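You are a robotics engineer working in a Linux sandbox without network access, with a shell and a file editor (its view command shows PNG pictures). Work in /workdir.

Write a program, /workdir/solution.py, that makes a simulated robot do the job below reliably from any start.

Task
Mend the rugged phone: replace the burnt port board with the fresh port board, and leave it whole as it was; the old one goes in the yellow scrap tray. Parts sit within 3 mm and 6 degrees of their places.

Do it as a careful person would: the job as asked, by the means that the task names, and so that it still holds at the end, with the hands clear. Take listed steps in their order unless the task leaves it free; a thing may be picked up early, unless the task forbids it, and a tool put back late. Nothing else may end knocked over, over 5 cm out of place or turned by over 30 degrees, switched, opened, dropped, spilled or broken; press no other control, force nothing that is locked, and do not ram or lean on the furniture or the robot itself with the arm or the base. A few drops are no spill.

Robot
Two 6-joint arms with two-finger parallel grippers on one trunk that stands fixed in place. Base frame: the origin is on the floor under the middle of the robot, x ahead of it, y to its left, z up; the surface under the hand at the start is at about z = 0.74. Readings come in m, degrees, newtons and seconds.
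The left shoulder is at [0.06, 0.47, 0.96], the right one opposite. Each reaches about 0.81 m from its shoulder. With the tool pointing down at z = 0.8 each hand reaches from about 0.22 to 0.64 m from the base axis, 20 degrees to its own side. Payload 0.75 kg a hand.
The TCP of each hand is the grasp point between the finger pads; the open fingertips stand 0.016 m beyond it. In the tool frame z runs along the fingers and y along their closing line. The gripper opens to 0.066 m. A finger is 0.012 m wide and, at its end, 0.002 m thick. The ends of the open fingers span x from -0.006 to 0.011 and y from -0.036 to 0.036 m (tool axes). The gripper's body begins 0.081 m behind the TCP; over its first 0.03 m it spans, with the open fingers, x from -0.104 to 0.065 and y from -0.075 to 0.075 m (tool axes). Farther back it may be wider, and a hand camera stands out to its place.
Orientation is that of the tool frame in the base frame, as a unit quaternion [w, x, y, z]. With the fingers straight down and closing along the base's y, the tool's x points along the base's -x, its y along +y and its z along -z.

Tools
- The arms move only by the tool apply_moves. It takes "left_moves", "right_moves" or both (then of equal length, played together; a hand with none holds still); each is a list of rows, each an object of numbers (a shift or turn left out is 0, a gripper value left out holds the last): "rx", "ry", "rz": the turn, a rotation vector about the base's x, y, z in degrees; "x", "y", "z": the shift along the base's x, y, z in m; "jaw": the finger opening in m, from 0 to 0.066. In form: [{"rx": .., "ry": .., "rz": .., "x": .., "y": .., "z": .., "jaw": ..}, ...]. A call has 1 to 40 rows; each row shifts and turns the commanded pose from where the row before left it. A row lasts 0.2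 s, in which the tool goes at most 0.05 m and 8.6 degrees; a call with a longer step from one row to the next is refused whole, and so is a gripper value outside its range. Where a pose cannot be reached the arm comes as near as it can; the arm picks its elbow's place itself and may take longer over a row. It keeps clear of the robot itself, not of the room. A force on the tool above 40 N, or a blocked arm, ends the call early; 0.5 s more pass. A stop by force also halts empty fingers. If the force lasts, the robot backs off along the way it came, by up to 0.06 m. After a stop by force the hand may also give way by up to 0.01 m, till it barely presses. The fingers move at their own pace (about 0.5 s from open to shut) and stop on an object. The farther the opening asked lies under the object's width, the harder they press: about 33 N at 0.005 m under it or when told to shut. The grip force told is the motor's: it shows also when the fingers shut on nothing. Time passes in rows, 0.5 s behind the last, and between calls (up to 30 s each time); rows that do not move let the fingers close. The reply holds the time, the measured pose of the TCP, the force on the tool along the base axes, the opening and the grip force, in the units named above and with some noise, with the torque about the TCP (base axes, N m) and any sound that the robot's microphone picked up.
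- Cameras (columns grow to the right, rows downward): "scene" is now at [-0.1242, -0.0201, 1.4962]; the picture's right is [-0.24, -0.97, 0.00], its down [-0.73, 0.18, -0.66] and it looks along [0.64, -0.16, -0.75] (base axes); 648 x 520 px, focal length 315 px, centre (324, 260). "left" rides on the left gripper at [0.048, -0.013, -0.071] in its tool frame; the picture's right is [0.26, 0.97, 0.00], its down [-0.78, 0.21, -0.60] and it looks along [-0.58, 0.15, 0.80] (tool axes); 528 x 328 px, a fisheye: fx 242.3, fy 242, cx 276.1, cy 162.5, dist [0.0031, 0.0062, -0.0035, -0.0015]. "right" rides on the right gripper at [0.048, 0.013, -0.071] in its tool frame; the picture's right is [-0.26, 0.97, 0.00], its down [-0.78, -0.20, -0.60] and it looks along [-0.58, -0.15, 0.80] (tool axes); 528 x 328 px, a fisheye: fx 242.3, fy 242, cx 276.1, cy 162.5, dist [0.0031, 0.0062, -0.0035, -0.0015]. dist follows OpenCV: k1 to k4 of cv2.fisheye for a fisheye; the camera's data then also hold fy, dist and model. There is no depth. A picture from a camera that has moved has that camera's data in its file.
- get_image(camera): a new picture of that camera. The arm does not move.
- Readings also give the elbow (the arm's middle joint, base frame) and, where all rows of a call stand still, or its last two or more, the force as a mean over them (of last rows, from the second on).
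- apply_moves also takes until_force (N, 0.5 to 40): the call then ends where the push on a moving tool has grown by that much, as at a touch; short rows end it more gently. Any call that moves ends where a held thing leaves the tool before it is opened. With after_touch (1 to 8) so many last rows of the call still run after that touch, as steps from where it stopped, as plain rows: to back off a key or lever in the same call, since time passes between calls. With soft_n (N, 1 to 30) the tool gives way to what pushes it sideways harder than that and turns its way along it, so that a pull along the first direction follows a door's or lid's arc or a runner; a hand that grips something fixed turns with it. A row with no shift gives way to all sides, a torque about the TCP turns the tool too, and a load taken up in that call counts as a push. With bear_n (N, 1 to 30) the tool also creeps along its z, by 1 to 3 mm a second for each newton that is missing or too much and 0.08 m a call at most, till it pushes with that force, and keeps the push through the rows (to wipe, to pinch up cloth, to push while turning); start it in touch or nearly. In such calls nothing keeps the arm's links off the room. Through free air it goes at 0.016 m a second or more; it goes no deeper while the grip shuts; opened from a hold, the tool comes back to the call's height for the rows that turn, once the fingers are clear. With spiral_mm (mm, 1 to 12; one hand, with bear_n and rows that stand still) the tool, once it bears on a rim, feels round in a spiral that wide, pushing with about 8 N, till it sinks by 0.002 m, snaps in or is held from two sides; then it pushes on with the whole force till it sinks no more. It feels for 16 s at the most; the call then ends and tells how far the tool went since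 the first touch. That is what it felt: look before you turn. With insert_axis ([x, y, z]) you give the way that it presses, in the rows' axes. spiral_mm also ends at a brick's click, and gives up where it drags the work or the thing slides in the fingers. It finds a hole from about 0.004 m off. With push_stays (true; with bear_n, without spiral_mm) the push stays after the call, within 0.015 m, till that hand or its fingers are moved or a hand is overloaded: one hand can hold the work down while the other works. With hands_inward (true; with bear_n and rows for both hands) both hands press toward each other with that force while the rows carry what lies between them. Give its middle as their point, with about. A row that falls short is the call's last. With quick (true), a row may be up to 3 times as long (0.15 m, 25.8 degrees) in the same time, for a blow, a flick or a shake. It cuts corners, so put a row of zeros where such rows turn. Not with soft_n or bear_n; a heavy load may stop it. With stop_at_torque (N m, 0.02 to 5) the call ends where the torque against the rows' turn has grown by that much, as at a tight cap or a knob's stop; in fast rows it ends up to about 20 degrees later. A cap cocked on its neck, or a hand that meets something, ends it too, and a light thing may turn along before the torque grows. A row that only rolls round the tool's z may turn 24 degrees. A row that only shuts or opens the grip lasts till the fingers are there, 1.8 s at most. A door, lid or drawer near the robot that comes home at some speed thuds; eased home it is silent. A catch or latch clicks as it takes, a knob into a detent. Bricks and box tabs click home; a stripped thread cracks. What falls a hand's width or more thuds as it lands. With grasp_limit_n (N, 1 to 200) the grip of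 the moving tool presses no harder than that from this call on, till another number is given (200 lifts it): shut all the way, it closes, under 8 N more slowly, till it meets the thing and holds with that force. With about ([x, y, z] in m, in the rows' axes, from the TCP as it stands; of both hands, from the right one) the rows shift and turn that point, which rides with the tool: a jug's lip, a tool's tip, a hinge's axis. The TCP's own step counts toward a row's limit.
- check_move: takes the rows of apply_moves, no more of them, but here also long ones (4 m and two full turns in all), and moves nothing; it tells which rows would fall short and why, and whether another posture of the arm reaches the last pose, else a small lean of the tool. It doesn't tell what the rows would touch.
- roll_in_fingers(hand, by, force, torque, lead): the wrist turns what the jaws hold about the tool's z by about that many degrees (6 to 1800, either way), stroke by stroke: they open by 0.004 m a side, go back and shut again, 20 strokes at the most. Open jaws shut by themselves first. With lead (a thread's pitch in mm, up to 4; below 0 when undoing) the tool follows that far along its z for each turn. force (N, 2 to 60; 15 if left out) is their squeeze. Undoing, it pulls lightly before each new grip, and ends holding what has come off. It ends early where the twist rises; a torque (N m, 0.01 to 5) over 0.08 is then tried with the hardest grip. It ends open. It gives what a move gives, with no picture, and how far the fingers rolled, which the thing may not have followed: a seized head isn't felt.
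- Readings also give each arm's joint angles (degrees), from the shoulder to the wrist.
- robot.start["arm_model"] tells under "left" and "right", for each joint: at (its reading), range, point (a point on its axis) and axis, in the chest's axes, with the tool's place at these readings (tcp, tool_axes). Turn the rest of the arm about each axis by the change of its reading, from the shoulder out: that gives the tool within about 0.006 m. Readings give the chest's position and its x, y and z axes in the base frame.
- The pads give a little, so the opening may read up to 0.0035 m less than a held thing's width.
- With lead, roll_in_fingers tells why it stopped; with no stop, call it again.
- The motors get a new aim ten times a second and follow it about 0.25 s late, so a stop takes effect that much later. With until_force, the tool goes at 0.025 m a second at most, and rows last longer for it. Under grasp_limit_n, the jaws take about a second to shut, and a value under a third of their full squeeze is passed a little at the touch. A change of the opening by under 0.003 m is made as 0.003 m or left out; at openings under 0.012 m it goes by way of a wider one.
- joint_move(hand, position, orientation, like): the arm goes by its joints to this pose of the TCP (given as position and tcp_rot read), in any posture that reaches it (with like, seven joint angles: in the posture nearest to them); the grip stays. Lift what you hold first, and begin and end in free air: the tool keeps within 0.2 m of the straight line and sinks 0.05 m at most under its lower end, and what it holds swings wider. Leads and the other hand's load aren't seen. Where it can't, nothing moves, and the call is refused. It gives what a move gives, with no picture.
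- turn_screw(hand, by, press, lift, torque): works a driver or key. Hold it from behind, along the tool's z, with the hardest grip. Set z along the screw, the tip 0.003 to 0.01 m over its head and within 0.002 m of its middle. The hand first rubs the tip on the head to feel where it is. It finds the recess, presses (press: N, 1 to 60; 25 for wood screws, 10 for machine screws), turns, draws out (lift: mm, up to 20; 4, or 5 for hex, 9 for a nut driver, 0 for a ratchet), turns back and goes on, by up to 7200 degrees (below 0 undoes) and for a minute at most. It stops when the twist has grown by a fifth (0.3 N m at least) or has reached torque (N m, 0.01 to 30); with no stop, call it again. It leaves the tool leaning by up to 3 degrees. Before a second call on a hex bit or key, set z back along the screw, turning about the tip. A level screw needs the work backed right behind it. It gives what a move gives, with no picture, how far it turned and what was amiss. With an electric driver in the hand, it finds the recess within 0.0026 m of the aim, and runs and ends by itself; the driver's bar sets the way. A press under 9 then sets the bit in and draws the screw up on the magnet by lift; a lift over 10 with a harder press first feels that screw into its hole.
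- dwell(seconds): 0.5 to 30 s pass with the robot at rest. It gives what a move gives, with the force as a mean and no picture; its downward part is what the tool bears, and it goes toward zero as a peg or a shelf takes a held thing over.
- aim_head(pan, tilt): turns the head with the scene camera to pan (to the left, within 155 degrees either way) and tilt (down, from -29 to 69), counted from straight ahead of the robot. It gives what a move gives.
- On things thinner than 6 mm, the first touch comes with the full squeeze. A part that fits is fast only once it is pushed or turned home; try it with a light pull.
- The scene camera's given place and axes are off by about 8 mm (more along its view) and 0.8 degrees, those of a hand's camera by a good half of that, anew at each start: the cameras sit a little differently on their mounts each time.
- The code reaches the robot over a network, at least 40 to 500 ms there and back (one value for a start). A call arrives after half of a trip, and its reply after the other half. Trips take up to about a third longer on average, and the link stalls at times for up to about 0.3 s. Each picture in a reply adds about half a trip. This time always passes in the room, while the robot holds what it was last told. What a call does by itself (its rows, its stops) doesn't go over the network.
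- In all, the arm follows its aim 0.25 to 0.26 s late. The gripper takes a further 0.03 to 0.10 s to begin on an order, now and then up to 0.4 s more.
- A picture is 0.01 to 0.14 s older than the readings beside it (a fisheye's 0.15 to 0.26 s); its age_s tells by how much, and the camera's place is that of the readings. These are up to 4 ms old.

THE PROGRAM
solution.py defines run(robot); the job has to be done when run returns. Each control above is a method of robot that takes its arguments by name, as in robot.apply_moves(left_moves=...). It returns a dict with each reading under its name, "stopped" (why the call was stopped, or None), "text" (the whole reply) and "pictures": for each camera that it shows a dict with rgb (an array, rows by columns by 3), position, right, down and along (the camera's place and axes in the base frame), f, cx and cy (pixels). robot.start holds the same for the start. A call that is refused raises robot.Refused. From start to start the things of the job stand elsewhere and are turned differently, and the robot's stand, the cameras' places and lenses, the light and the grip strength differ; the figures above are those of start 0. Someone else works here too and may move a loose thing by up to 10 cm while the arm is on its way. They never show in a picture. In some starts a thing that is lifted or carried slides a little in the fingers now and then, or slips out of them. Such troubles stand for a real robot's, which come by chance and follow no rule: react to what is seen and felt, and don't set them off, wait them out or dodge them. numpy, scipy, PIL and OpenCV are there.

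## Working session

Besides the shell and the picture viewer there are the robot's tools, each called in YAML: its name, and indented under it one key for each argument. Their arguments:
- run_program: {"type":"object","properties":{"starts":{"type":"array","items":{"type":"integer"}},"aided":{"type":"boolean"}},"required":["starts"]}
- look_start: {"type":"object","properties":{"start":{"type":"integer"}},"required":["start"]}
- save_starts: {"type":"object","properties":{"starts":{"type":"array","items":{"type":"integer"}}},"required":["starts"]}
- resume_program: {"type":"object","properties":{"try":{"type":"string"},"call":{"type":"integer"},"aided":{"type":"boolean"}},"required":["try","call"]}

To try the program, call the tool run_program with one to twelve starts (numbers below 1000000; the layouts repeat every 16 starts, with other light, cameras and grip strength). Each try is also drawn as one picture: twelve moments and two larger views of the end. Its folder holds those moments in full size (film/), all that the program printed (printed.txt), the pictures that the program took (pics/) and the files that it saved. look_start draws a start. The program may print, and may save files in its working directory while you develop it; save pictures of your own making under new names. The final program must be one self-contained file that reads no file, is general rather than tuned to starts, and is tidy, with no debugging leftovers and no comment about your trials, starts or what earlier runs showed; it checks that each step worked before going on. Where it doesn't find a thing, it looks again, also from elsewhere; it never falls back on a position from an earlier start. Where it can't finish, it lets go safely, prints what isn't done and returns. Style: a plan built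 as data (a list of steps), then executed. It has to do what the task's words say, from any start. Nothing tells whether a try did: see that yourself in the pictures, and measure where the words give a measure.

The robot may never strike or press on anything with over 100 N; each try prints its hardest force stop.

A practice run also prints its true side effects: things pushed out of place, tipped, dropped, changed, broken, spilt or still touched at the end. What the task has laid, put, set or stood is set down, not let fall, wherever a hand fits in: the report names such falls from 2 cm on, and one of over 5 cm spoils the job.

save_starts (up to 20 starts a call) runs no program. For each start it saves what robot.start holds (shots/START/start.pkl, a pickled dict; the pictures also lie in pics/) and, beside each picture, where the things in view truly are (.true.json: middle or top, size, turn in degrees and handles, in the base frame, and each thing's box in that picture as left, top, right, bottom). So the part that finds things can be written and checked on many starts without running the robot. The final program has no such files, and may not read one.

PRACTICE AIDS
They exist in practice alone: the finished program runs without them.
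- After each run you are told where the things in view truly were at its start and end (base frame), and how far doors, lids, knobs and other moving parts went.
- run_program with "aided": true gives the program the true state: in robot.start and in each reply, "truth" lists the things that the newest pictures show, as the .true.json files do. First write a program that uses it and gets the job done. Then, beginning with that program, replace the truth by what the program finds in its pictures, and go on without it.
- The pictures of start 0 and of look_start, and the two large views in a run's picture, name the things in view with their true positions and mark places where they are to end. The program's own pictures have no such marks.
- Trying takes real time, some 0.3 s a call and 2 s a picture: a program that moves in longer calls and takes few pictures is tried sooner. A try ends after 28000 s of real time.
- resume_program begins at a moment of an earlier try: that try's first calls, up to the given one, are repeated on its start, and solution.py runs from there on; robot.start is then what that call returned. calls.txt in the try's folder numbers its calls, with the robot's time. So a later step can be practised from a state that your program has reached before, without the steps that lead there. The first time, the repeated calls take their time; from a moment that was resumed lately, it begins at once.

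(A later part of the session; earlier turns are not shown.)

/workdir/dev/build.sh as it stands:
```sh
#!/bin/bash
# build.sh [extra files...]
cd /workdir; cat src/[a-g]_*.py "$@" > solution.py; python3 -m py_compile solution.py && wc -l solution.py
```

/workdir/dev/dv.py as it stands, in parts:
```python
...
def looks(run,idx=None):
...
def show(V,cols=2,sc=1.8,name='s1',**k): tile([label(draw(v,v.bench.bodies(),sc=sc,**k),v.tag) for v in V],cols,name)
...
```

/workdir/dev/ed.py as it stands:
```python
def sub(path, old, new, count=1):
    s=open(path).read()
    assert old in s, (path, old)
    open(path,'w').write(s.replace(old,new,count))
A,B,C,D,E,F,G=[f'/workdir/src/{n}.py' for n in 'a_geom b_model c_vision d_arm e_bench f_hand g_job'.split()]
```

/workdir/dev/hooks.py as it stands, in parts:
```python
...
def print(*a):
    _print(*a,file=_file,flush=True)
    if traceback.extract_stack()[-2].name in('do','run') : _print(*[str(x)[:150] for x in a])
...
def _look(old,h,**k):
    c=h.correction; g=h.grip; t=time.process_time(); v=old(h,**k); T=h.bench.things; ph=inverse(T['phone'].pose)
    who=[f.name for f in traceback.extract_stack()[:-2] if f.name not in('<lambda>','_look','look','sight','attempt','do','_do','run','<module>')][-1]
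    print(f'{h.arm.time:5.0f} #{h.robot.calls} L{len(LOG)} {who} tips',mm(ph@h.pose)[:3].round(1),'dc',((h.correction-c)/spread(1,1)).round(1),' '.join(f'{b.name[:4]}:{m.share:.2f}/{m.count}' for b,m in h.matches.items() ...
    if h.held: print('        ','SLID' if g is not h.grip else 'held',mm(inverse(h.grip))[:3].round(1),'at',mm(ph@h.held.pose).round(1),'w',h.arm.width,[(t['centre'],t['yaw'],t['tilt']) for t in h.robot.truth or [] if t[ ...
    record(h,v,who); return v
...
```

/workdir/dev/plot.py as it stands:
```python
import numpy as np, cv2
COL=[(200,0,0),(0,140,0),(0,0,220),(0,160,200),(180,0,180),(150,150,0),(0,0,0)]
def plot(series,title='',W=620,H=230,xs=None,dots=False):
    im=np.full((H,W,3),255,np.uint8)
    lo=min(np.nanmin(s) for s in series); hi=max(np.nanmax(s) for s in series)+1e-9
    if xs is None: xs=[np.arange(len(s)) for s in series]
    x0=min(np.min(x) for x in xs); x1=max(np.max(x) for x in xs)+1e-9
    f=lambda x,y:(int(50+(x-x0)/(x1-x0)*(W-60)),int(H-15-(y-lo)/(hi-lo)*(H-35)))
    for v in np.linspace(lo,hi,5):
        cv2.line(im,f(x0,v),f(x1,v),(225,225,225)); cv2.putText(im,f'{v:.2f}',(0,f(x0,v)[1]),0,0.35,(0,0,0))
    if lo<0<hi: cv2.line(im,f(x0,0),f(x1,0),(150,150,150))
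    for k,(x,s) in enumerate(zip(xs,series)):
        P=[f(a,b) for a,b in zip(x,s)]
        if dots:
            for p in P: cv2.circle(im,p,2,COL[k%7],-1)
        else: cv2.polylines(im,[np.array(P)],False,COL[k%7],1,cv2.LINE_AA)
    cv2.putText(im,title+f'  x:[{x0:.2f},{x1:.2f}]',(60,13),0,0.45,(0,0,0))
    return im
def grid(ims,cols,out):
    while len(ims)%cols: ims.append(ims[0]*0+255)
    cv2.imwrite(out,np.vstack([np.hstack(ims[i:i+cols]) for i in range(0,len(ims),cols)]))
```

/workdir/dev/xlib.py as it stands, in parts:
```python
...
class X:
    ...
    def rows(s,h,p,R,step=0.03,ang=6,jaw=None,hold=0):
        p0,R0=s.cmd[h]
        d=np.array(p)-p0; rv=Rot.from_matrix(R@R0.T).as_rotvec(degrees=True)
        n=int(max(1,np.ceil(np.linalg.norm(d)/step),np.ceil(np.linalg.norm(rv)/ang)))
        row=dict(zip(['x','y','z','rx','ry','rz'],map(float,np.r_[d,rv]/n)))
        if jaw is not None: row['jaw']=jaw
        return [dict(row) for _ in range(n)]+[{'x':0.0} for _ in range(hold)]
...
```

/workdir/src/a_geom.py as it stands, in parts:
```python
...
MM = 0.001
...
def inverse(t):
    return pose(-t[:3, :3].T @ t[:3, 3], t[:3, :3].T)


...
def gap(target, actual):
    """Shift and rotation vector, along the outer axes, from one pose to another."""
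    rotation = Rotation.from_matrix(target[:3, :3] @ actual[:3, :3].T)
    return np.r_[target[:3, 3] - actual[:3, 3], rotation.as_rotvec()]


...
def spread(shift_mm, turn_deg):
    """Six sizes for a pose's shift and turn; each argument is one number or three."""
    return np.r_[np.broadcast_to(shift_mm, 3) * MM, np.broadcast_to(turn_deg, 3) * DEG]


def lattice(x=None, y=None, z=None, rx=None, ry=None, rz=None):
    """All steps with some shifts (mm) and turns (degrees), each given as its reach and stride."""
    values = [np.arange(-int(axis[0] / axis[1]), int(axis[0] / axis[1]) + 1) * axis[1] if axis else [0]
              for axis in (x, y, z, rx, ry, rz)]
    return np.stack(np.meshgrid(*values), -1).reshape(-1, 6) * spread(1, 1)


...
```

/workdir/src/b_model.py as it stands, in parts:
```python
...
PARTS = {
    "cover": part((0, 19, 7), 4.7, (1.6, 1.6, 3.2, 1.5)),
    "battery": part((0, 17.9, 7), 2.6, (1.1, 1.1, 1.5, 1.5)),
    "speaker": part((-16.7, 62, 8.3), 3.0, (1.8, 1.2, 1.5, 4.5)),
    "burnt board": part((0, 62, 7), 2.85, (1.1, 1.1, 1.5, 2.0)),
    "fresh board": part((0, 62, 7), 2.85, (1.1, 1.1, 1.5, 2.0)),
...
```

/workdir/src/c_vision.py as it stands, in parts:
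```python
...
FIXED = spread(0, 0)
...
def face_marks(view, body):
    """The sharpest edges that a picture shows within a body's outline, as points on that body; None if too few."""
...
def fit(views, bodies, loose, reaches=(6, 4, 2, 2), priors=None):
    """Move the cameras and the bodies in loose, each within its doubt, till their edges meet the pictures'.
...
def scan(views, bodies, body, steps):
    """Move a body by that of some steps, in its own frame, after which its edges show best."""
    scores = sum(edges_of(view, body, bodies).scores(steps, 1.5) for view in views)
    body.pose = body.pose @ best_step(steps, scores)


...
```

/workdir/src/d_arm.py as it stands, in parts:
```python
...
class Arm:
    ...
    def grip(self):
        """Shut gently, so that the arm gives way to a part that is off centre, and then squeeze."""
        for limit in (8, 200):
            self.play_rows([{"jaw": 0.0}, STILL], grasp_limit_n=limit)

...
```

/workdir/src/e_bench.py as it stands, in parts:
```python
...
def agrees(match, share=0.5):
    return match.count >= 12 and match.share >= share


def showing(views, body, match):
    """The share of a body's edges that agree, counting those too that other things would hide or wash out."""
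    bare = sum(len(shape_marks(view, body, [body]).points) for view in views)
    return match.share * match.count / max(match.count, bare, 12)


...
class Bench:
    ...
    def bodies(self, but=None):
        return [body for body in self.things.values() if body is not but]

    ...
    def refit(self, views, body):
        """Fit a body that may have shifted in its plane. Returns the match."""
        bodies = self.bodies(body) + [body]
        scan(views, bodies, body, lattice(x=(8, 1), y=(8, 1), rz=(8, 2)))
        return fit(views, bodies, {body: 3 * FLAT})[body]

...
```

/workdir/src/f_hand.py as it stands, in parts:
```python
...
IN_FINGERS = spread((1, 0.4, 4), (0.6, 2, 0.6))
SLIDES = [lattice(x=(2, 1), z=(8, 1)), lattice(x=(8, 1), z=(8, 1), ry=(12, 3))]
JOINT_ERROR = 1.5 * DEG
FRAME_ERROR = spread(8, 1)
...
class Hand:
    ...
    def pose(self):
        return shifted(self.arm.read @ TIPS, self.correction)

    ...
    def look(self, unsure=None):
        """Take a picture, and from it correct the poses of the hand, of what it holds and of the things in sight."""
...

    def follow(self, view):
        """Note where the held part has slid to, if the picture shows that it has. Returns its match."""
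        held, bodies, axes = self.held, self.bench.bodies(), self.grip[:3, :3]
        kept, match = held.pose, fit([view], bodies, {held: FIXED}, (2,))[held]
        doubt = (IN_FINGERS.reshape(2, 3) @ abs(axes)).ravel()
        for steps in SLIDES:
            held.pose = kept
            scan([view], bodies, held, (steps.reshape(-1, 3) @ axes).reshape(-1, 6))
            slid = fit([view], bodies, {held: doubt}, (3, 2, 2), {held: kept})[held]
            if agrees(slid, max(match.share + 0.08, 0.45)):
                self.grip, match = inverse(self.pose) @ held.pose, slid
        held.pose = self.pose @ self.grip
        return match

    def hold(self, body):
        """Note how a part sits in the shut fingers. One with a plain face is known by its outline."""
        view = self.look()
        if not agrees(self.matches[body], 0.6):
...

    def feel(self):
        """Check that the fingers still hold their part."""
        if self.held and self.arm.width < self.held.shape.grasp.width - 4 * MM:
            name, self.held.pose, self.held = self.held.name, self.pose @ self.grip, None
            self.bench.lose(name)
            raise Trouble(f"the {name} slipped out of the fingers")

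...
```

View /workdir/pics/s1.png

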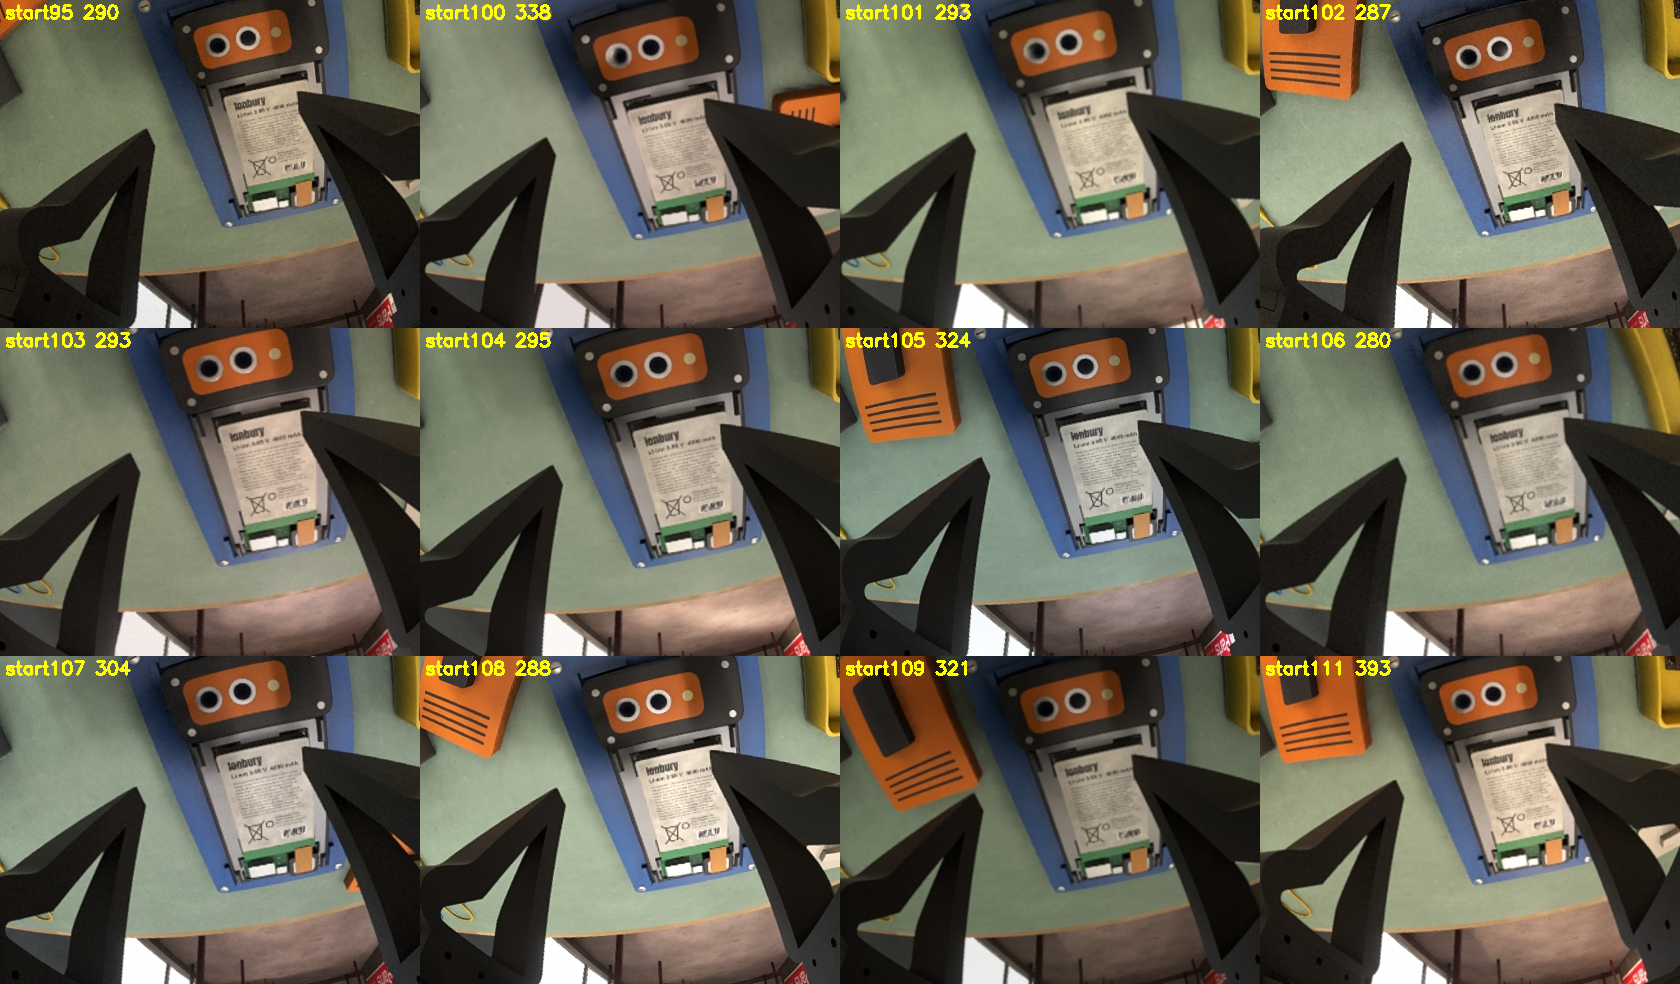

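```bash
cd /workdir && sed -n '/== take the battery out/,/== take the sp/p' runs/061_start105/log.txt | cut -c1-200 | tail -9;  sed -n '/== put the battery back/,/== press/p' runs/061_start105/log.txt | cut -c1-200 | sed -n '1,8p'; python3 - <<'E'
exec(open('dev/dv.py').read())
V=looks('061_start105',[67,68,70,71])
show(V,cols=2,sc=1.8)
E
```

```text
  109 #80 L20 lay_aside tips [-96.  131.5  39.8] dc [ 2.1 -1.5  2.4 -1.  -0.1  0.6] batt:1.00/397 hold:0.84/292 phon:0.85/323 tray:1.00/54 boar:0.92/63 fres:0.85/54
         held [ -0.  -12.3   2.3] at [-84.2 134.8  37.5  -0.8  -0.7 -74.2] w 0.047 
  112 #82 L21 lower tips [-97.6 132.4   1. ] dc [ 0.1  0.2  0.   0.  -0.  -0.2] batt:1.00/397 hold:0.86/273 phon:0.80/115 boar:1.00/69 fres:0.72/64
         held [ -0.  -12.3   2.3] at [-85.7 135.6  -1.2   0.1  -0.  -75. ] w 0.047 
  114 #84 L22 lower tips [-98.  132.2  -3.3] dc [-0.3 -0.2 -0.1 -0.1  0.1 -0.1] batt:1.00/397 hold:0.84/257 phon:0.87/90 boar:1.00/67 fres:0.77/62
         held [ -0.  -12.3   2.3] at [-86.1 135.4  -5.5   0.1   0.  -74.9] w 0.047 
         RELEASE battery [ 0.    0.    4.47  0.09 -0.06 -0.  ]
  118 #87 L23 set_down tips [-97.5 132.8  43.6] dc [ 0.4 -0.2  0.1  0.  -0.   0.1] hold:0.92/341 phon:0.83/377 batt:0.98/206 tray:1.00/57 boar:1.00/72 fres:0.89/62
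== take the speaker out (t=118, call 87)
== put the battery back (t=265, call 213)
  271 #216 L67 pick_up tips [-98.3 133.9  50.5] dc [-1.1  1.6  3.8 -0.4  0.7  1.2] hold:0.91/344 phon:0.83/404 batt:0.98/206 burn:1.00/26 tray:1.00/62 boar:1.00/71
  273 #218 L68 pick_up tips [-95.7 133.3   4.3] dc [-0.1  0.2 -0.4 -0.   0.1 -0.4] hold:0.89/302 phon:0.83/163 batt:0.99/206 tray:1.00/12 boar:1.00/70
  273 #219 L69 pick_up tips [-95.  133.7   4.4] dc [ 0.   0.1  0.  -0.   0.  -0. ] hold:0.88/302 phon:0.83/165 batt:1.00/206 tray:0.92/12 boar:1.00/70
  275 #221 L70 pick_up tips [-96.6 132.9  -5. ] dc [-0.   0.1  0.  -0.  -0.  -0. ] hold:0.86/273 phon:0.77/101 batt:0.99/206 boar:1.00/66
         settle H0.4,-1.1,-2.7,-0.1 H-0.7,-1.0,-1.9,0.0 H0.1,-0.1,1.4,0.1 -> [ 0.5  0.5  0.9  0.2 -0.2  0.1] wind 0.5
  283 #228 L71 hold tips [-96.9 134.2  -4.9] dc [-0.  -0.1 -0.2 -0.1  0.   0.1] hold:0.83/242 phon:0.82/93 batt:0.56/190 boar:1.00/66
         refit battery 0.56/190 [-81.7 137.5 -10.    0.    0.  -73.9] 
```

View /workdir/pics/s1.png

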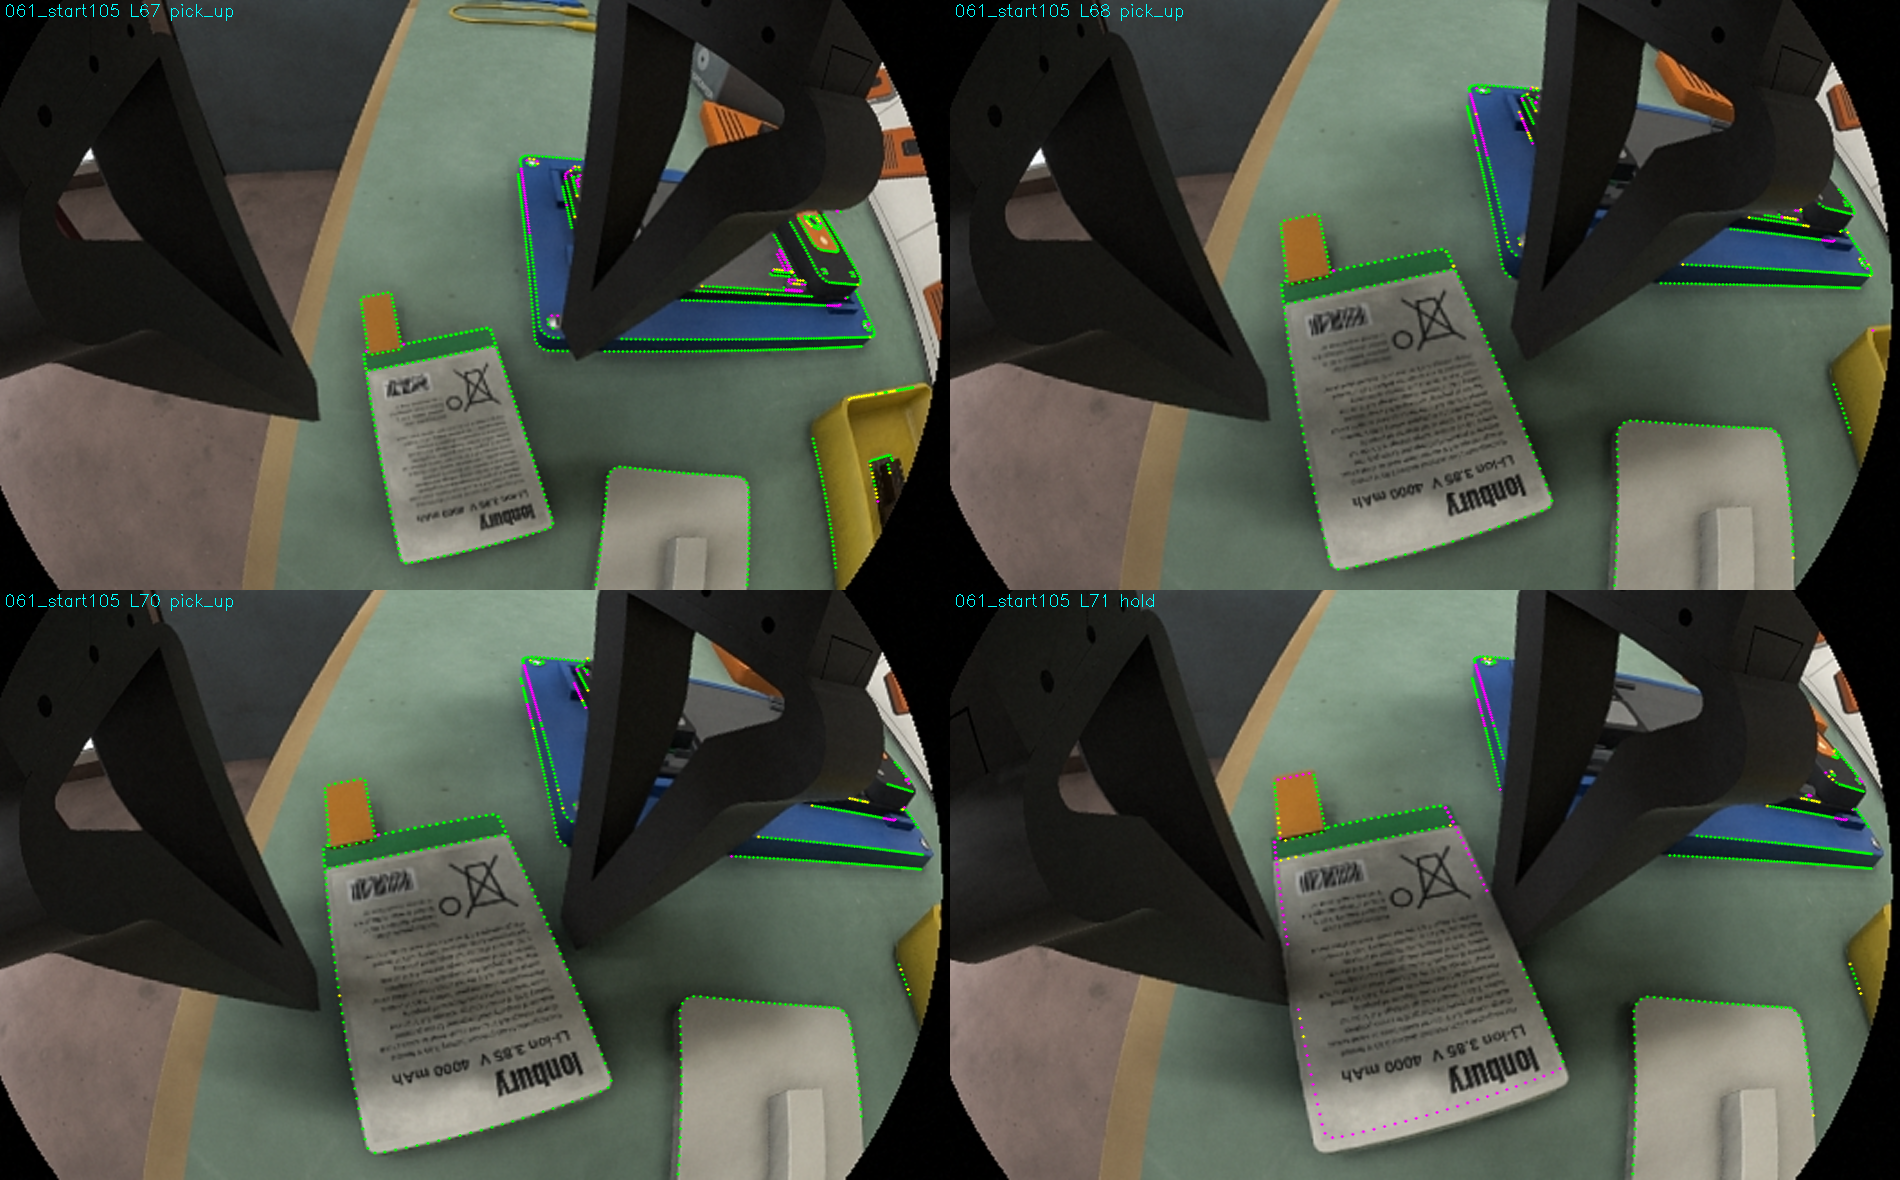

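```bash
cd /workdir && cat > /tmp/h1.py <<'E'
exec(open('/workdir/dev/dv.py').read())
np.set_printoptions(precision=1,suppress=True,linewidth=200)
S=spread(1,1); rows=[]
for d in sorted(glob.glob('/workdir/runs/061_*')+glob.glob('/workdir/runs/049_*')+glob.glob('/workdir/runs/058_*')):
    run=d.split('/')[-1]; LL=pickle.load(open(d+'/looks.pkl','rb'))['looks']
    idx=[i for i,l in enumerate(LL[:-1]) if l['tag']=='hold' and LL[i+1]['held']]
    for v in looks(run,idx):
        name=LL[v.i+1]['held']; b=v.bench; body=b.things[name]; p=body.pose
        m0=fit([v],b.bodies(),{body:FIXED},(2,))[body]
        ray=(v.pose[:3,3]-p[:3,3])
        scan([v],b.bodies(),body,lattice((5,1),(5,1),(4,1)))
        m1=fit([v],b.bodies(),{body:spread(2,(0.7,0.7,1))})[body]
        g=gap(body.pose,p)/S; rows.append((name,m0.share,m1.share,*g))
        if m1.share-m0.share>0.08: print(run,v.i,body.shape.name,'%.2f -> %.2f'%(m0.share,m1.share),m0.count,g,'tips in body',(inverse(body.pose)@v.hand)[:3,3]/MM)
for n in PARTS:
    R=np.array([r[1:] for r in rows if r[0]==n]); print(n,len(R),'share',R[:,:2].mean(0).round(2).tolist(),'mean',R[:,2:].mean(0),'std',R[:,2:].std(0))
E
python3 /tmp/h1.py
```

```text
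049_start48 28 speaker 0.85 -> 0.94 62 [ 0.5 -0.1 -0.5 -0.1 -0.3  0.1] tips in body [0.2 0.2 5.1]
049_start53 28 speaker 0.38 -> 0.68 63 [ 1.4  0.3  1.9 -0.  -0.4 -0.1] tips in body [ 0.9 -0.   4.1]
049_start62 43 burnt board 0.79 -> 0.89 78 [-0.3  0.   0.3 -0.1 -0.2  0.1] tips in body [12.8 -1.9  4.4]
058_start6 102 fresh board 0.66 -> 0.77 88 [ 1.3 -0.2 -1.9  0.   0.  -0.2] tips in body [12.3 -1.6  5.6]
061_start105 71 battery 0.56 -> 1.00 190 [-3.2 -0.1  3.4 -0.2  0.2 -1.2] tips in body [ -0.  -12.3   1.6]
061_start108 18 battery 0.75 -> 0.91 189 [ 0.1 -0.9  0.9  0.2 -0.2 -0.1] tips in body [ -0.1 -12.9   1. ]
cover 56 share [0.96, 0.96] mean [-0.   0.   0.  -0.   0.1  0. ] std [0.  0.1 0.1 0.1 0.2 0. ]
battery 57 share [0.93, 0.95] mean [-0.  -0.1  0.2  0.1 -0.2 -0. ] std [0.4 0.2 0.5 0.2 0.2 0.2]
speaker 56 share [0.87, 0.88] mean [-0.3  0.1  0.5 -0.  -0.1 -0. ] std [0.5 0.1 0.6 0.1 0.1 0.1]
burnt board 30 share [0.81, 0.81] mean [-0.1  0.   0.1 -0.  -0.1  0. ] std [0.2 0.1 0.4 0.1 0.1 0.1]
fresh board 43 share [0.78, 0.8] mean [ 0.2 -0.  -0.5  0.  -0.1 -0. ] std [0.3 0.1 0.5 0.1 0.1 0.1]
```

```bash
cd /workdir && python3 - <<'E'
exec(open('dev/ed.py').read())
s=open(F).read()
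a=s.index("    def follow(self, view):"); b=s.index("    def feel(self):")
s=s[:a]+'''    def follow(self, view):
        """Note where the held part has slid to, if the picture shows that it has. Returns its match."""
        axes = self.grip[:3, :3]
        slides = [(steps.reshape(-1, 3) @ axes).reshape(-1, 6) for steps in SLIDES]
        match = track(view, self.bench.bodies(), self.held, slides, (IN_FINGERS.reshape(2, 3) @ abs(axes)).ravel())
        self.grip = inverse(self.pose) @ self.held.pose
        return match

    def hold(self, body):
        """Note how a part sits in the fingers, which may have shifted or raised it as they shut."""
        view = self.look()
        if not agrees(self.matches[body], 0.6):
            track(view, self.bench.bodies(), body, GRIP_SHIFTS, spread(3, (0.7, 0.7, 3)))
        self.held, self.grip = body, inverse(self.pose) @ body.pose
        body.marks = face_marks(view, body) if body.upright and body.name != "cover" else None

'''+s[b:]
open(F,'w').write(s)
sub(F,"JOINT_ERROR =","GRIP_SHIFTS = [lattice(x=(8, 1), y=(8, 1), rz=(8, 2)), lattice((5, 1), (5, 1), (4, 1))]\nJOINT_ERROR =")
sub(E,'''def showing(views''','''def track(view, bodies, body, lattices, doubt):
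    """Move a body by a step out of some lattices, if the picture then shows it clearly better. Returns its match."""
    kept = best = body.pose
    match = fit([view], bodies, {body: FIXED}, (2,))[body]
    for steps in lattices:
        body.pose = kept
        scan([view], bodies, body, steps)
        moved = fit([view], bodies, {body: doubt}, (3, 2, 2), {body: kept})[body]
        if agrees(moved, max(match.share + 0.08, 0.45)):
            best, match = body.pose, moved
    body.pose = best
    return match


def showing(views''')
sub('dev/hooks.py',"'SLID' if g is not h.grip else","'SLID' if not np.allclose(g,h.grip,atol=1e-6) else")
E
cat > /tmp/h2.py <<'E'
exec(open('/workdir/dev/dv.py').read())
np.set_printoptions(precision=1,suppress=True,linewidth=200)
S=spread(1,1)
for d in sorted(glob.glob('/workdir/runs/0[456]*_*')):
    run=d.split('/')[-1]
    if int(run[:3])<44: continue
    try: LL=pickle.load(open(d+'/looks.pkl','rb'))['looks']
    except Exception: continue
    idx=[i for i,l in enumerate(LL[:-1]) if l['tag']=='hold' and LL[i+1]['held']]
    for v in looks(run,idx):
        name=LL[v.i+1]['held']; b=v.bench; body=b.things[name]; p=body.pose
        m0=fit([v],b.bodies(),{body:FIXED},(2,))[body]
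        if agrees(m0,0.6): continue
        mo=b.refit([v],body); go=gap(body.pose,p)/S; body.pose=p
        m1=track(v,b.bodies(),body,GRIP_SHIFTS,spread(3,(0.7,0.7,3)))
        print(run,v.i,body.shape.name,'%.2f -> old %.2f new %.2f'%(m0.share,mo.share,m1.share),m0.count,go,gap(body.pose,p)/S,(inverse(body.pose)@v.hand)[:3,3]/MM)
E
python3 /tmp/h2.py; awk 'length>120' src/*.py
```

```text
048_start10 105 speaker 0.51 -> old 0.52 new 0.51 65 [ 0.   0.   0.  -0.  -0.   0.8] [0. 0. 0. 0. 0. 0.] [-1.3  0.3  4. ]
048_start13 107 speaker 0.57 -> old 0.56 new 0.72 67 [ 0.1 -0.   0.   0.1  0.  -0.7] [ 0.9 -0.5 -1.4  0.2  0.2  0.2] [-0.8  0.3  6.8]
049_start53 28 speaker 0.38 -> old 0.51 new 0.68 63 [ 2.8  0.1 -0.  -0.  -0.   0.9] [ 0.5  0.5  2.7  0.  -0.2 -0.2] [ 1.7 -0.2  3.3]
052_start7 57 upturned speaker 0.24 -> old 0.41 new 0.46 33 [ 0.3  1.   0.  -0.  -0.  -0.1] [-0.   1.2 -0.1 -0.  -0.   0.1] [-0.5  1.   7.7]
052_start7 156 upturned speaker 0.52 -> old 0.54 new 0.64 31 [ 0.8 -1.3 -0.   0.   0.   1.8] [ 0.7 -0.9 -0.2  0.   0.  -0.1] [-1.3  0.9  5.7]
054_start2 62 upturned speaker 0.40 -> old 0.35 new 0.93 43 [-0.4 -4.   0.   0.   0.   0.1] [ 0.3 -1.3  0.7  0.  -0.  -0.2] [-1.5 -0.1  3.9]
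054_start2 76 speaker on edge 0.00 -> old 1.00 new 1.00 24 [ 1.6  2.   0.  -0.   0.  -2. ] [ 1.   1.6  1.4  0.   0.1 -0.1] [ 1.1  1.  12.4]
054_start2 148 upturned speaker 0.36 -> old 0.97 new 0.94 44 [-0.1  2.2  0.  -0.  -0.  -1.7] [-0.1  2.3  0.3 -0.  -0.  -0.3] [ 3.4 -0.1  7.2]
054_start2 162 upturned speaker 0.27 -> old 0.38 new 0.27 44 [ 1.4 -3.8 -0.   0.  -0.  -3.9] [0. 0. 0. 0. 0. 0.] [-1.7 -1.3  5. ]
054_start3 96 speaker on edge 0.47 -> old 0.47 new 0.47 19 [ 0.  -0.   0.  -0.   0.   0.1] [0. 0. 0. 0. 0. 0.] [-0.8  0.5 11.5]
054_start3 162 speaker on edge 0.47 -> old 0.47 new 0.47 19 [ 0. -0.  0. -0.  0.  0.] [0. 0. 0. 0. 0. 0.] [-1.3  0.9 11.4]
061_start105 71 battery 0.56 -> old 0.56 new 1.00 190 [0.1 0.  0.  0.  0.  0. ] [-3.2 -0.1  3.4 -0.2  0.2 -1.2] [ -0.  -12.3   1.6]
```

```bash
cd /workdir && dev/build.sh dev/hooks.py
```

```text
1726 solution.py
```

run_program:
  starts: [110,112,113,114,115,116,117,118,119,120,121,122]

```text
start 110: the program ran to its end; ended at 430 s after 287 calls; force stops 0; side effects: none; picture: runs/062_start110/film.png
truly, at the start (base frame, m): fresh port board middle [0.328, -0.08, 0.756], turned -174.0 degrees; orange back cover middle [0.5, -0.116, 0.768], turned 180.0 degrees; yellow scrap tray top [0.35, -0.205, 0.744], turned -180.0 degrees; board rest middle [0.328, -0.08, 0.746], turned -174.0 degrees; rugged phone middle [0.5, -0.135, 0.759], turned 180.0 degrees; yellow scrap tray middle [0.35, -0.205, 0.752], turned -180.0 degrees; leaflet middle [0.517, -0.459, 0.873], turned -179.0 degrees
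truly, at the end (base frame, m): fresh port board middle [0.5, -0.073, 0.761], turned -180.0 degrees; orange back cover middle [0.5, -0.115, 0.768], turned -180.0 degrees; burnt port board middle [0.349, -0.206, 0.748], turned 180.0 degrees; yellow scrap tray top [0.35, -0.205, 0.744], turned 180.0 degrees; board rest middle [0.328, -0.08, 0.746], turned -174.0 degrees; yellow scrap tray middle [0.35, -0.205, 0.752], turned 180.0 degrees; rugged phone middle [0.5, -0.135, 0.759], turned -180.0 degrees; leaflet middle [0.517, -0.459, 0.873], turned -179.0 degrees
The phone is mended, and the burnt board lies in the tray.

start 112: the program ran to its end; ended at 405 s after 318 calls; force stops 0; side effects: none; picture: runs/062_start112/film.png
truly, at the start (base frame, m): fresh port board middle [0.36, -0.071, 0.756], turned -150.0 degrees; orange back cover middle [0.5, -0.116, 0.768], turned 180.0 degrees; yellow scrap tray top [0.35, -0.205, 0.744], turned -180.0 degrees; board rest middle [0.36, -0.071, 0.746], turned -150.0 degrees; yellow scrap tray middle [0.35, -0.205, 0.752], turned -180.0 degrees; leaflet middle [0.529, -0.468, 0.873], turned 174.0 degrees; rugged phone middle [0.5, -0.135, 0.759], turned 180.0 degrees
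truly, at the end (base frame, m): fresh port board middle [0.5, -0.073, 0.761], turned 180.0 degrees; orange back cover middle [0.5, -0.116, 0.768], turned -180.0 degrees; burnt port board middle [0.35, -0.205, 0.748], turned 179.0 degrees; yellow scrap tray top [0.35, -0.205, 0.744], turned 180.0 degrees; board rest middle [0.36, -0.071, 0.746], turned -150.0 degrees; yellow scrap tray middle [0.35, -0.205, 0.752], turned 180.0 degrees; rugged phone middle [0.5, -0.135, 0.759], turned -180.0 degrees; leaflet middle [0.529, -0.468, 0.873], turned 174.0 degrees
put the battery back: the battery slipped out of the fingers
The phone is mended, and the burnt board lies in the tray.

start 113: the program ran to its end; ended at 479 s after 285 calls; force stops 0; side effects: none; picture: runs/062_start113/film.png
truly, at the start (base frame, m): fresh port board middle [0.348, -0.057, 0.756], turned 169.0 degrees; orange back cover middle [0.5, -0.116, 0.768], turned 180.0 degrees; yellow scrap tray top [0.37, -0.181, 0.744], turned 174.0 degrees; board rest middle [0.348, -0.057, 0.746], turned 169.0 degrees; yellow scrap tray middle [0.37, -0.181, 0.752], turned 174.0 degrees; rugged phone middle [0.5, -0.135, 0.759], turned 180.0 degrees; leaflet middle [0.505, -0.464, 0.873], turned -175.0 degrees
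truly, at the end (base frame, m): fresh port board middle [0.5, -0.073, 0.761], turned -180.0 degrees; orange back cover middle [0.5, -0.116, 0.768], turned -180.0 degrees; burnt port board middle [0.37, -0.181, 0.748], turned 174.0 degrees; yellow scrap tray top [0.37, -0.181, 0.744], turned 174.0 degrees; board rest middle [0.348, -0.057, 0.746], turned 169.0 degrees; yellow scrap tray middle [0.37, -0.181, 0.752], turned 174.0 degrees; rugged phone middle [0.5, -0.135, 0.759], turned -180.0 degrees; leaflet middle [0.505, -0.464, 0.873], turned -175.0 degrees
The phone is mended, and the burnt board lies in the tray.

start 114: the program ran to its end; ended at 388 s after 293 calls; force stops 0; side effects: none; picture: runs/062_start114/film.png
truly, at the start (base frame, m): fresh port board middle [0.354, -0.047, 0.756], turned -153.0 degrees; orange back cover middle [0.5, -0.116, 0.768], turned -180.0 degrees; yellow scrap tray top [0.357, -0.163, 0.744], turned -176.0 degrees; board rest middle [0.354, -0.047, 0.746], turned -153.0 degrees; leaflet middle [0.527, -0.493, 0.873], turned -174.0 degrees; yellow scrap tray middle [0.357, -0.163, 0.752], turned -176.0 degrees; rugged phone middle [0.5, -0.135, 0.759], turned -180.0 degrees
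truly, at the end (base frame, m): fresh port board middle [0.5, -0.073, 0.761], turned -180.0 degrees; orange back cover middle [0.5, -0.115, 0.768], turned -180.0 degrees; burnt port board middle [0.357, -0.163, 0.748], turned -176.0 degrees; yellow scrap tray top [0.357, -0.163, 0.744], turned -176.0 degrees; yellow scrap tray middle [0.357, -0.163, 0.752], turned -176.0 degrees; board rest middle [0.354, -0.047, 0.746], turned -153.0 degrees; rugged phone middle [0.5, -0.134, 0.759], turned -180.0 degrees; leaflet middle [0.527, -0.493, 0.873], turned -174.0 degrees
The phone is mended, and the burnt board lies in the tray.

start 115: the program ran to its end; ended at 461 s after 302 calls; force stops 0; side effects: none; picture: runs/062_start115/film.png
truly, at the start (base frame, m): fresh port board middle [0.418, -0.067, 0.756], turned 163.0 degrees; orange back cover middle [0.55, -0.166, 0.768], turned 180.0 degrees; yellow scrap tray top [0.4, -0.255, 0.744], turned -180.0 degrees; yellow scrap tray middle [0.4, -0.255, 0.752], turned -180.0 degrees; board rest middle [0.418, -0.067, 0.746], turned 163.0 degrees; leaflet middle [0.571, -0.526, 0.873], turned -172.0 degrees; rugged phone middle [0.55, -0.185, 0.759], turned 180.0 degrees
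truly, at the end (base frame, m): orange back cover middle [0.55, -0.166, 0.768], turned -180.0 degrees; burnt port board middle [0.399, -0.256, 0.748], turned 180.0 degrees; yellow scrap tray top [0.4, -0.255, 0.744], turned 180.0 degrees; yellow scrap tray middle [0.4, -0.255, 0.752], turned 180.0 degrees; board rest middle [0.418, -0.067, 0.746], turned 163.0 degrees; rugged phone middle [0.55, -0.185, 0.759], turned -180.0 degrees; leaflet middle [0.571, -0.526, 0.873], turned -172.0 degrees
The phone is mended, and the burnt board lies in the tray.

start 116: the program ran to its end; ended at 484 s after 298 calls; force stops 0; side effects: none; picture: runs/062_start116/film.png
truly, at the start (base frame, m): fresh port board middle [0.337, -0.024, 0.756], turned 173.0 degrees; orange back cover middle [0.5, -0.116, 0.768], turned 180.0 degrees; yellow scrap tray top [0.35, -0.205, 0.744], turned -180.0 degrees; board rest middle [0.337, -0.024, 0.746], turned 173.0 degrees; yellow scrap tray middle [0.35, -0.205, 0.752], turned -180.0 degrees; leaflet middle [0.515, -0.484, 0.873], turned 176.0 degrees; rugged phone middle [0.5, -0.135, 0.759], turned 180.0 degrees
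truly, at the end (base frame, m): fresh port board middle [0.5, -0.073, 0.761], turned -179.0 degrees; orange back cover middle [0.5, -0.116, 0.768], turned -180.0 degrees; burnt port board middle [0.349, -0.205, 0.748], turned -180.0 degrees; yellow scrap tray top [0.35, -0.205, 0.744], turned -180.0 degrees; yellow scrap tray middle [0.35, -0.205, 0.752], turned -180.0 degrees; board rest middle [0.337, -0.024, 0.746], turned 173.0 degrees; rugged phone middle [0.5, -0.135, 0.759], turned -180.0 degrees; leaflet middle [0.515, -0.484, 0.873], turned 176.0 degrees
The phone is mended, and the burnt board lies in the tray.

start 117: the program ran to its end; ended at 452 s after 290 calls; force stops 0; side effects: none; picture: runs/062_start117/film.png
truly, at the start (base frame, m): fresh port board middle [0.331, -0.048, 0.756], turned -148.0 degrees; orange back cover middle [0.5, -0.116, 0.768], turned 180.0 degrees; yellow scrap tray top [0.35, -0.205, 0.744], turned -180.0 degrees; leaflet middle [0.522, -0.489, 0.873], turned -179.0 degrees; board rest middle [0.331, -0.048, 0.746], turned -148.0 degrees; yellow scrap tray middle [0.35, -0.205, 0.752], turned -180.0 degrees; rugged phone middle [0.5, -0.135, 0.759], turned 180.0 degrees
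truly, at the end (base frame, m): fresh port board middle [0.5, -0.074, 0.761], turned -180.0 degrees; orange back cover middle [0.5, -0.116, 0.768], turned 180.0 degrees; burnt port board middle [0.349, -0.206, 0.748], turned 180.0 degrees; yellow scrap tray top [0.35, -0.205, 0.744], turned 180.0 degrees; board rest middle [0.331, -0.048, 0.746], turned -148.0 degrees; yellow scrap tray middle [0.35, -0.205, 0.752], turned 180.0 degrees; rugged phone middle [0.5, -0.135, 0.759], turned -180.0 degrees; leaflet middle [0.522, -0.489, 0.873], turned -179.0 degrees
The phone is mended, and the burnt board lies in the tray.

start 118: the program ran to its end; ended at 527 s after 318 calls; force stops 0; side effects: none; picture: runs/062_start118/film.png
truly, at the start (base frame, m): fresh port board middle [0.357, -0.029, 0.756], turned -152.0 degrees; orange back cover middle [0.5, -0.116, 0.768], turned -180.0 degrees; yellow scrap tray top [0.35, -0.205, 0.744], turned -180.0 degrees; board rest middle [0.357, -0.029, 0.746], turned -152.0 degrees; rugged phone middle [0.5, -0.135, 0.759], turned -180.0 degrees; yellow scrap tray middle [0.35, -0.205, 0.752], turned -180.0 degrees; leaflet middle [0.492, -0.446, 0.873], turned -180.0 degrees
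truly, at the end (base frame, m): fresh port board middle [0.5, -0.073, 0.761], turned 180.0 degrees; orange back cover middle [0.5, -0.115, 0.768], turned -180.0 degrees; burnt port board middle [0.351, -0.205, 0.748], turned 179.0 degrees; yellow scrap tray top [0.35, -0.205, 0.744], turned -180.0 degrees; yellow scrap tray middle [0.35, -0.205, 0.752], turned -180.0 degrees; board rest middle [0.357, -0.029, 0.746], turned -152.0 degrees; rugged phone middle [0.5, -0.135, 0.759], turned -180.0 degrees; leaflet middle [0.492, -0.446, 0.873], turned -180.0 degrees
The phone is mended, and the burnt board lies in the tray.

start 119: the program ran to its end; ended at 493 s after 313 calls; force stops 0; side effects: none; picture: runs/062_start119/film.png
truly, at the start (base frame, m): fresh port board middle [0.329, -0.042, 0.756], turned -175.0 degrees; orange back cover middle [0.5, -0.116, 0.768], turned 180.0 degrees; yellow scrap tray top [0.35, -0.205, 0.744], turned -180.0 degrees; board rest middle [0.329, -0.042, 0.746], turned -175.0 degrees; yellow scrap tray middle [0.35, -0.205, 0.752], turned -180.0 degrees; rugged phone middle [0.5, -0.135, 0.759], turned 180.0 degrees; leaflet middle [0.536, -0.478, 0.873], turned 173.0 degrees
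truly, at the end (base frame, m): fresh port board middle [0.5, -0.073, 0.761], turned -180.0 degrees; orange back cover middle [0.5, -0.116, 0.768], turned -180.0 degrees; burnt port board middle [0.348, -0.206, 0.748], turned 180.0 degrees; yellow scrap tray top [0.35, -0.205, 0.744], turned -180.0 degrees; board rest middle [0.329, -0.042, 0.746], turned -175.0 degrees; yellow scrap tray middle [0.35, -0.205, 0.752], turned -180.0 degrees; rugged phone middle [0.5, -0.135, 0.759], turned -180.0 degrees; leaflet middle [0.536, -0.478, 0.873], turned 173.0 degrees
The phone is mended, and the burnt board lies in the tray.

start 120: the program ran to its end; ended at 523 s after 408 calls; force stops 0; side effects: none; picture: runs/062_start120/film.png
truly, at the start (base frame, m): fresh port board middle [0.374, -0.074, 0.756], turned -177.0 degrees; orange back cover middle [0.5, -0.116, 0.768], turned 180.0 degrees; yellow scrap tray top [0.35, -0.205, 0.744], turned -180.0 degrees; board rest middle [0.374, -0.074, 0.746], turned -177.0 degrees; leaflet middle [0.497, -0.483, 0.873], turned 176.0 degrees; yellow scrap tray middle [0.35, -0.205, 0.752], turned -180.0 degrees; rugged phone middle [0.5, -0.135, 0.759], turned 180.0 degrees
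truly, at the end (base frame, m): fresh port board middle [0.5, -0.073, 0.761], turned 180.0 degrees; orange back cover middle [0.5, -0.116, 0.768], turned -180.0 degrees; burnt port board middle [0.349, -0.206, 0.748], turned 179.0 degrees; yellow scrap tray top [0.35, -0.205, 0.744], turned 180.0 degrees; board rest middle [0.374, -0.074, 0.746], turned -177.0 degrees; yellow scrap tray middle [0.35, -0.205, 0.752], turned 180.0 degrees; rugged phone middle [0.5, -0.135, 0.759], turned -180.0 degrees; leaflet middle [0.497, -0.483, 0.873], turned 176.0 degrees
put the battery back: the battery slipped out of the fingers
put the battery back: the battery slipped out of the fingers
put the battery back: the battery slipped out of the fingers
The phone is mended, and the burnt board lies in the tray.

start 121: the program ran to its end; ended at 445 s after 307 calls; force stops 0; side effects: none; picture: runs/062_start121/film.png
truly, at the start (base frame, m): fresh port board middle [0.345, -0.08, 0.756], turned 170.0 degrees; orange back cover middle [0.5, -0.116, 0.768], turned 180.0 degrees; yellow scrap tray top [0.35, -0.205, 0.744], turned -180.0 degrees; leaflet middle [0.543, -0.436, 0.873], turned 162.0 degrees; yellow scrap tray middle [0.35, -0.205, 0.752], turned -180.0 degrees; rugged phone middle [0.5, -0.135, 0.759], turned 180.0 degrees; board rest middle [0.345, -0.08, 0.746], turned 170.0 degrees
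truly, at the end (base frame, m): fresh port board middle [0.501, -0.072, 0.761], turned 180.0 degrees; orange back cover middle [0.5, -0.115, 0.768], turned 180.0 degrees; burnt port board middle [0.348, -0.204, 0.748], turned 180.0 degrees; yellow scrap tray top [0.35, -0.205, 0.744], turned 180.0 degrees; board rest middle [0.345, -0.08, 0.746], turned 170.0 degrees; yellow scrap tray middle [0.35, -0.205, 0.752], turned 180.0 degrees; rugged phone middle [0.5, -0.135, 0.759], turned 180.0 degrees; leaflet middle [0.543, -0.436, 0.873], turned 162.0 degrees
The phone is mended, and the burnt board lies in the tray.

start 122: the program ran to its end; ended at 408 s after 303 calls; force stops 0; side effects: none; picture: runs/062_start122/film.png
truly, at the start (base frame, m): fresh port board middle [0.32, -0.049, 0.756], turned 169.0 degrees; orange back cover middle [0.5, -0.116, 0.768], turned -180.0 degrees; yellow scrap tray top [0.374, -0.181, 0.744], turned 112.0 degrees; yellow scrap tray middle [0.374, -0.181, 0.752], turned 112.0 degrees; board rest middle [0.32, -0.049, 0.746], turned 169.0 degrees; rugged phone middle [0.5, -0.135, 0.759], turned -180.0 degrees; leaflet middle [0.511, -0.468, 0.873], turned 178.0 degrees
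truly, at the end (base frame, m): fresh port board middle [0.5, -0.073, 0.761], turned 180.0 degrees; orange back cover middle [0.5, -0.116, 0.768], turned -180.0 degrees; burnt port board middle [0.373, -0.183, 0.748], turned 112.0 degrees; yellow scrap tray top [0.374, -0.181, 0.744], turned 112.0 degrees; board rest middle [0.32, -0.049, 0.746], turned 169.0 degrees; yellow scrap tray middle [0.374, -0.181, 0.752], turned 112.0 degrees; rugged phone middle [0.5, -0.135, 0.759], turned -180.0 degrees; leaflet middle [0.511, -0.468, 0.873], turned 178.0 degrees
The phone is mended, and the burnt board lies in the tray.
```

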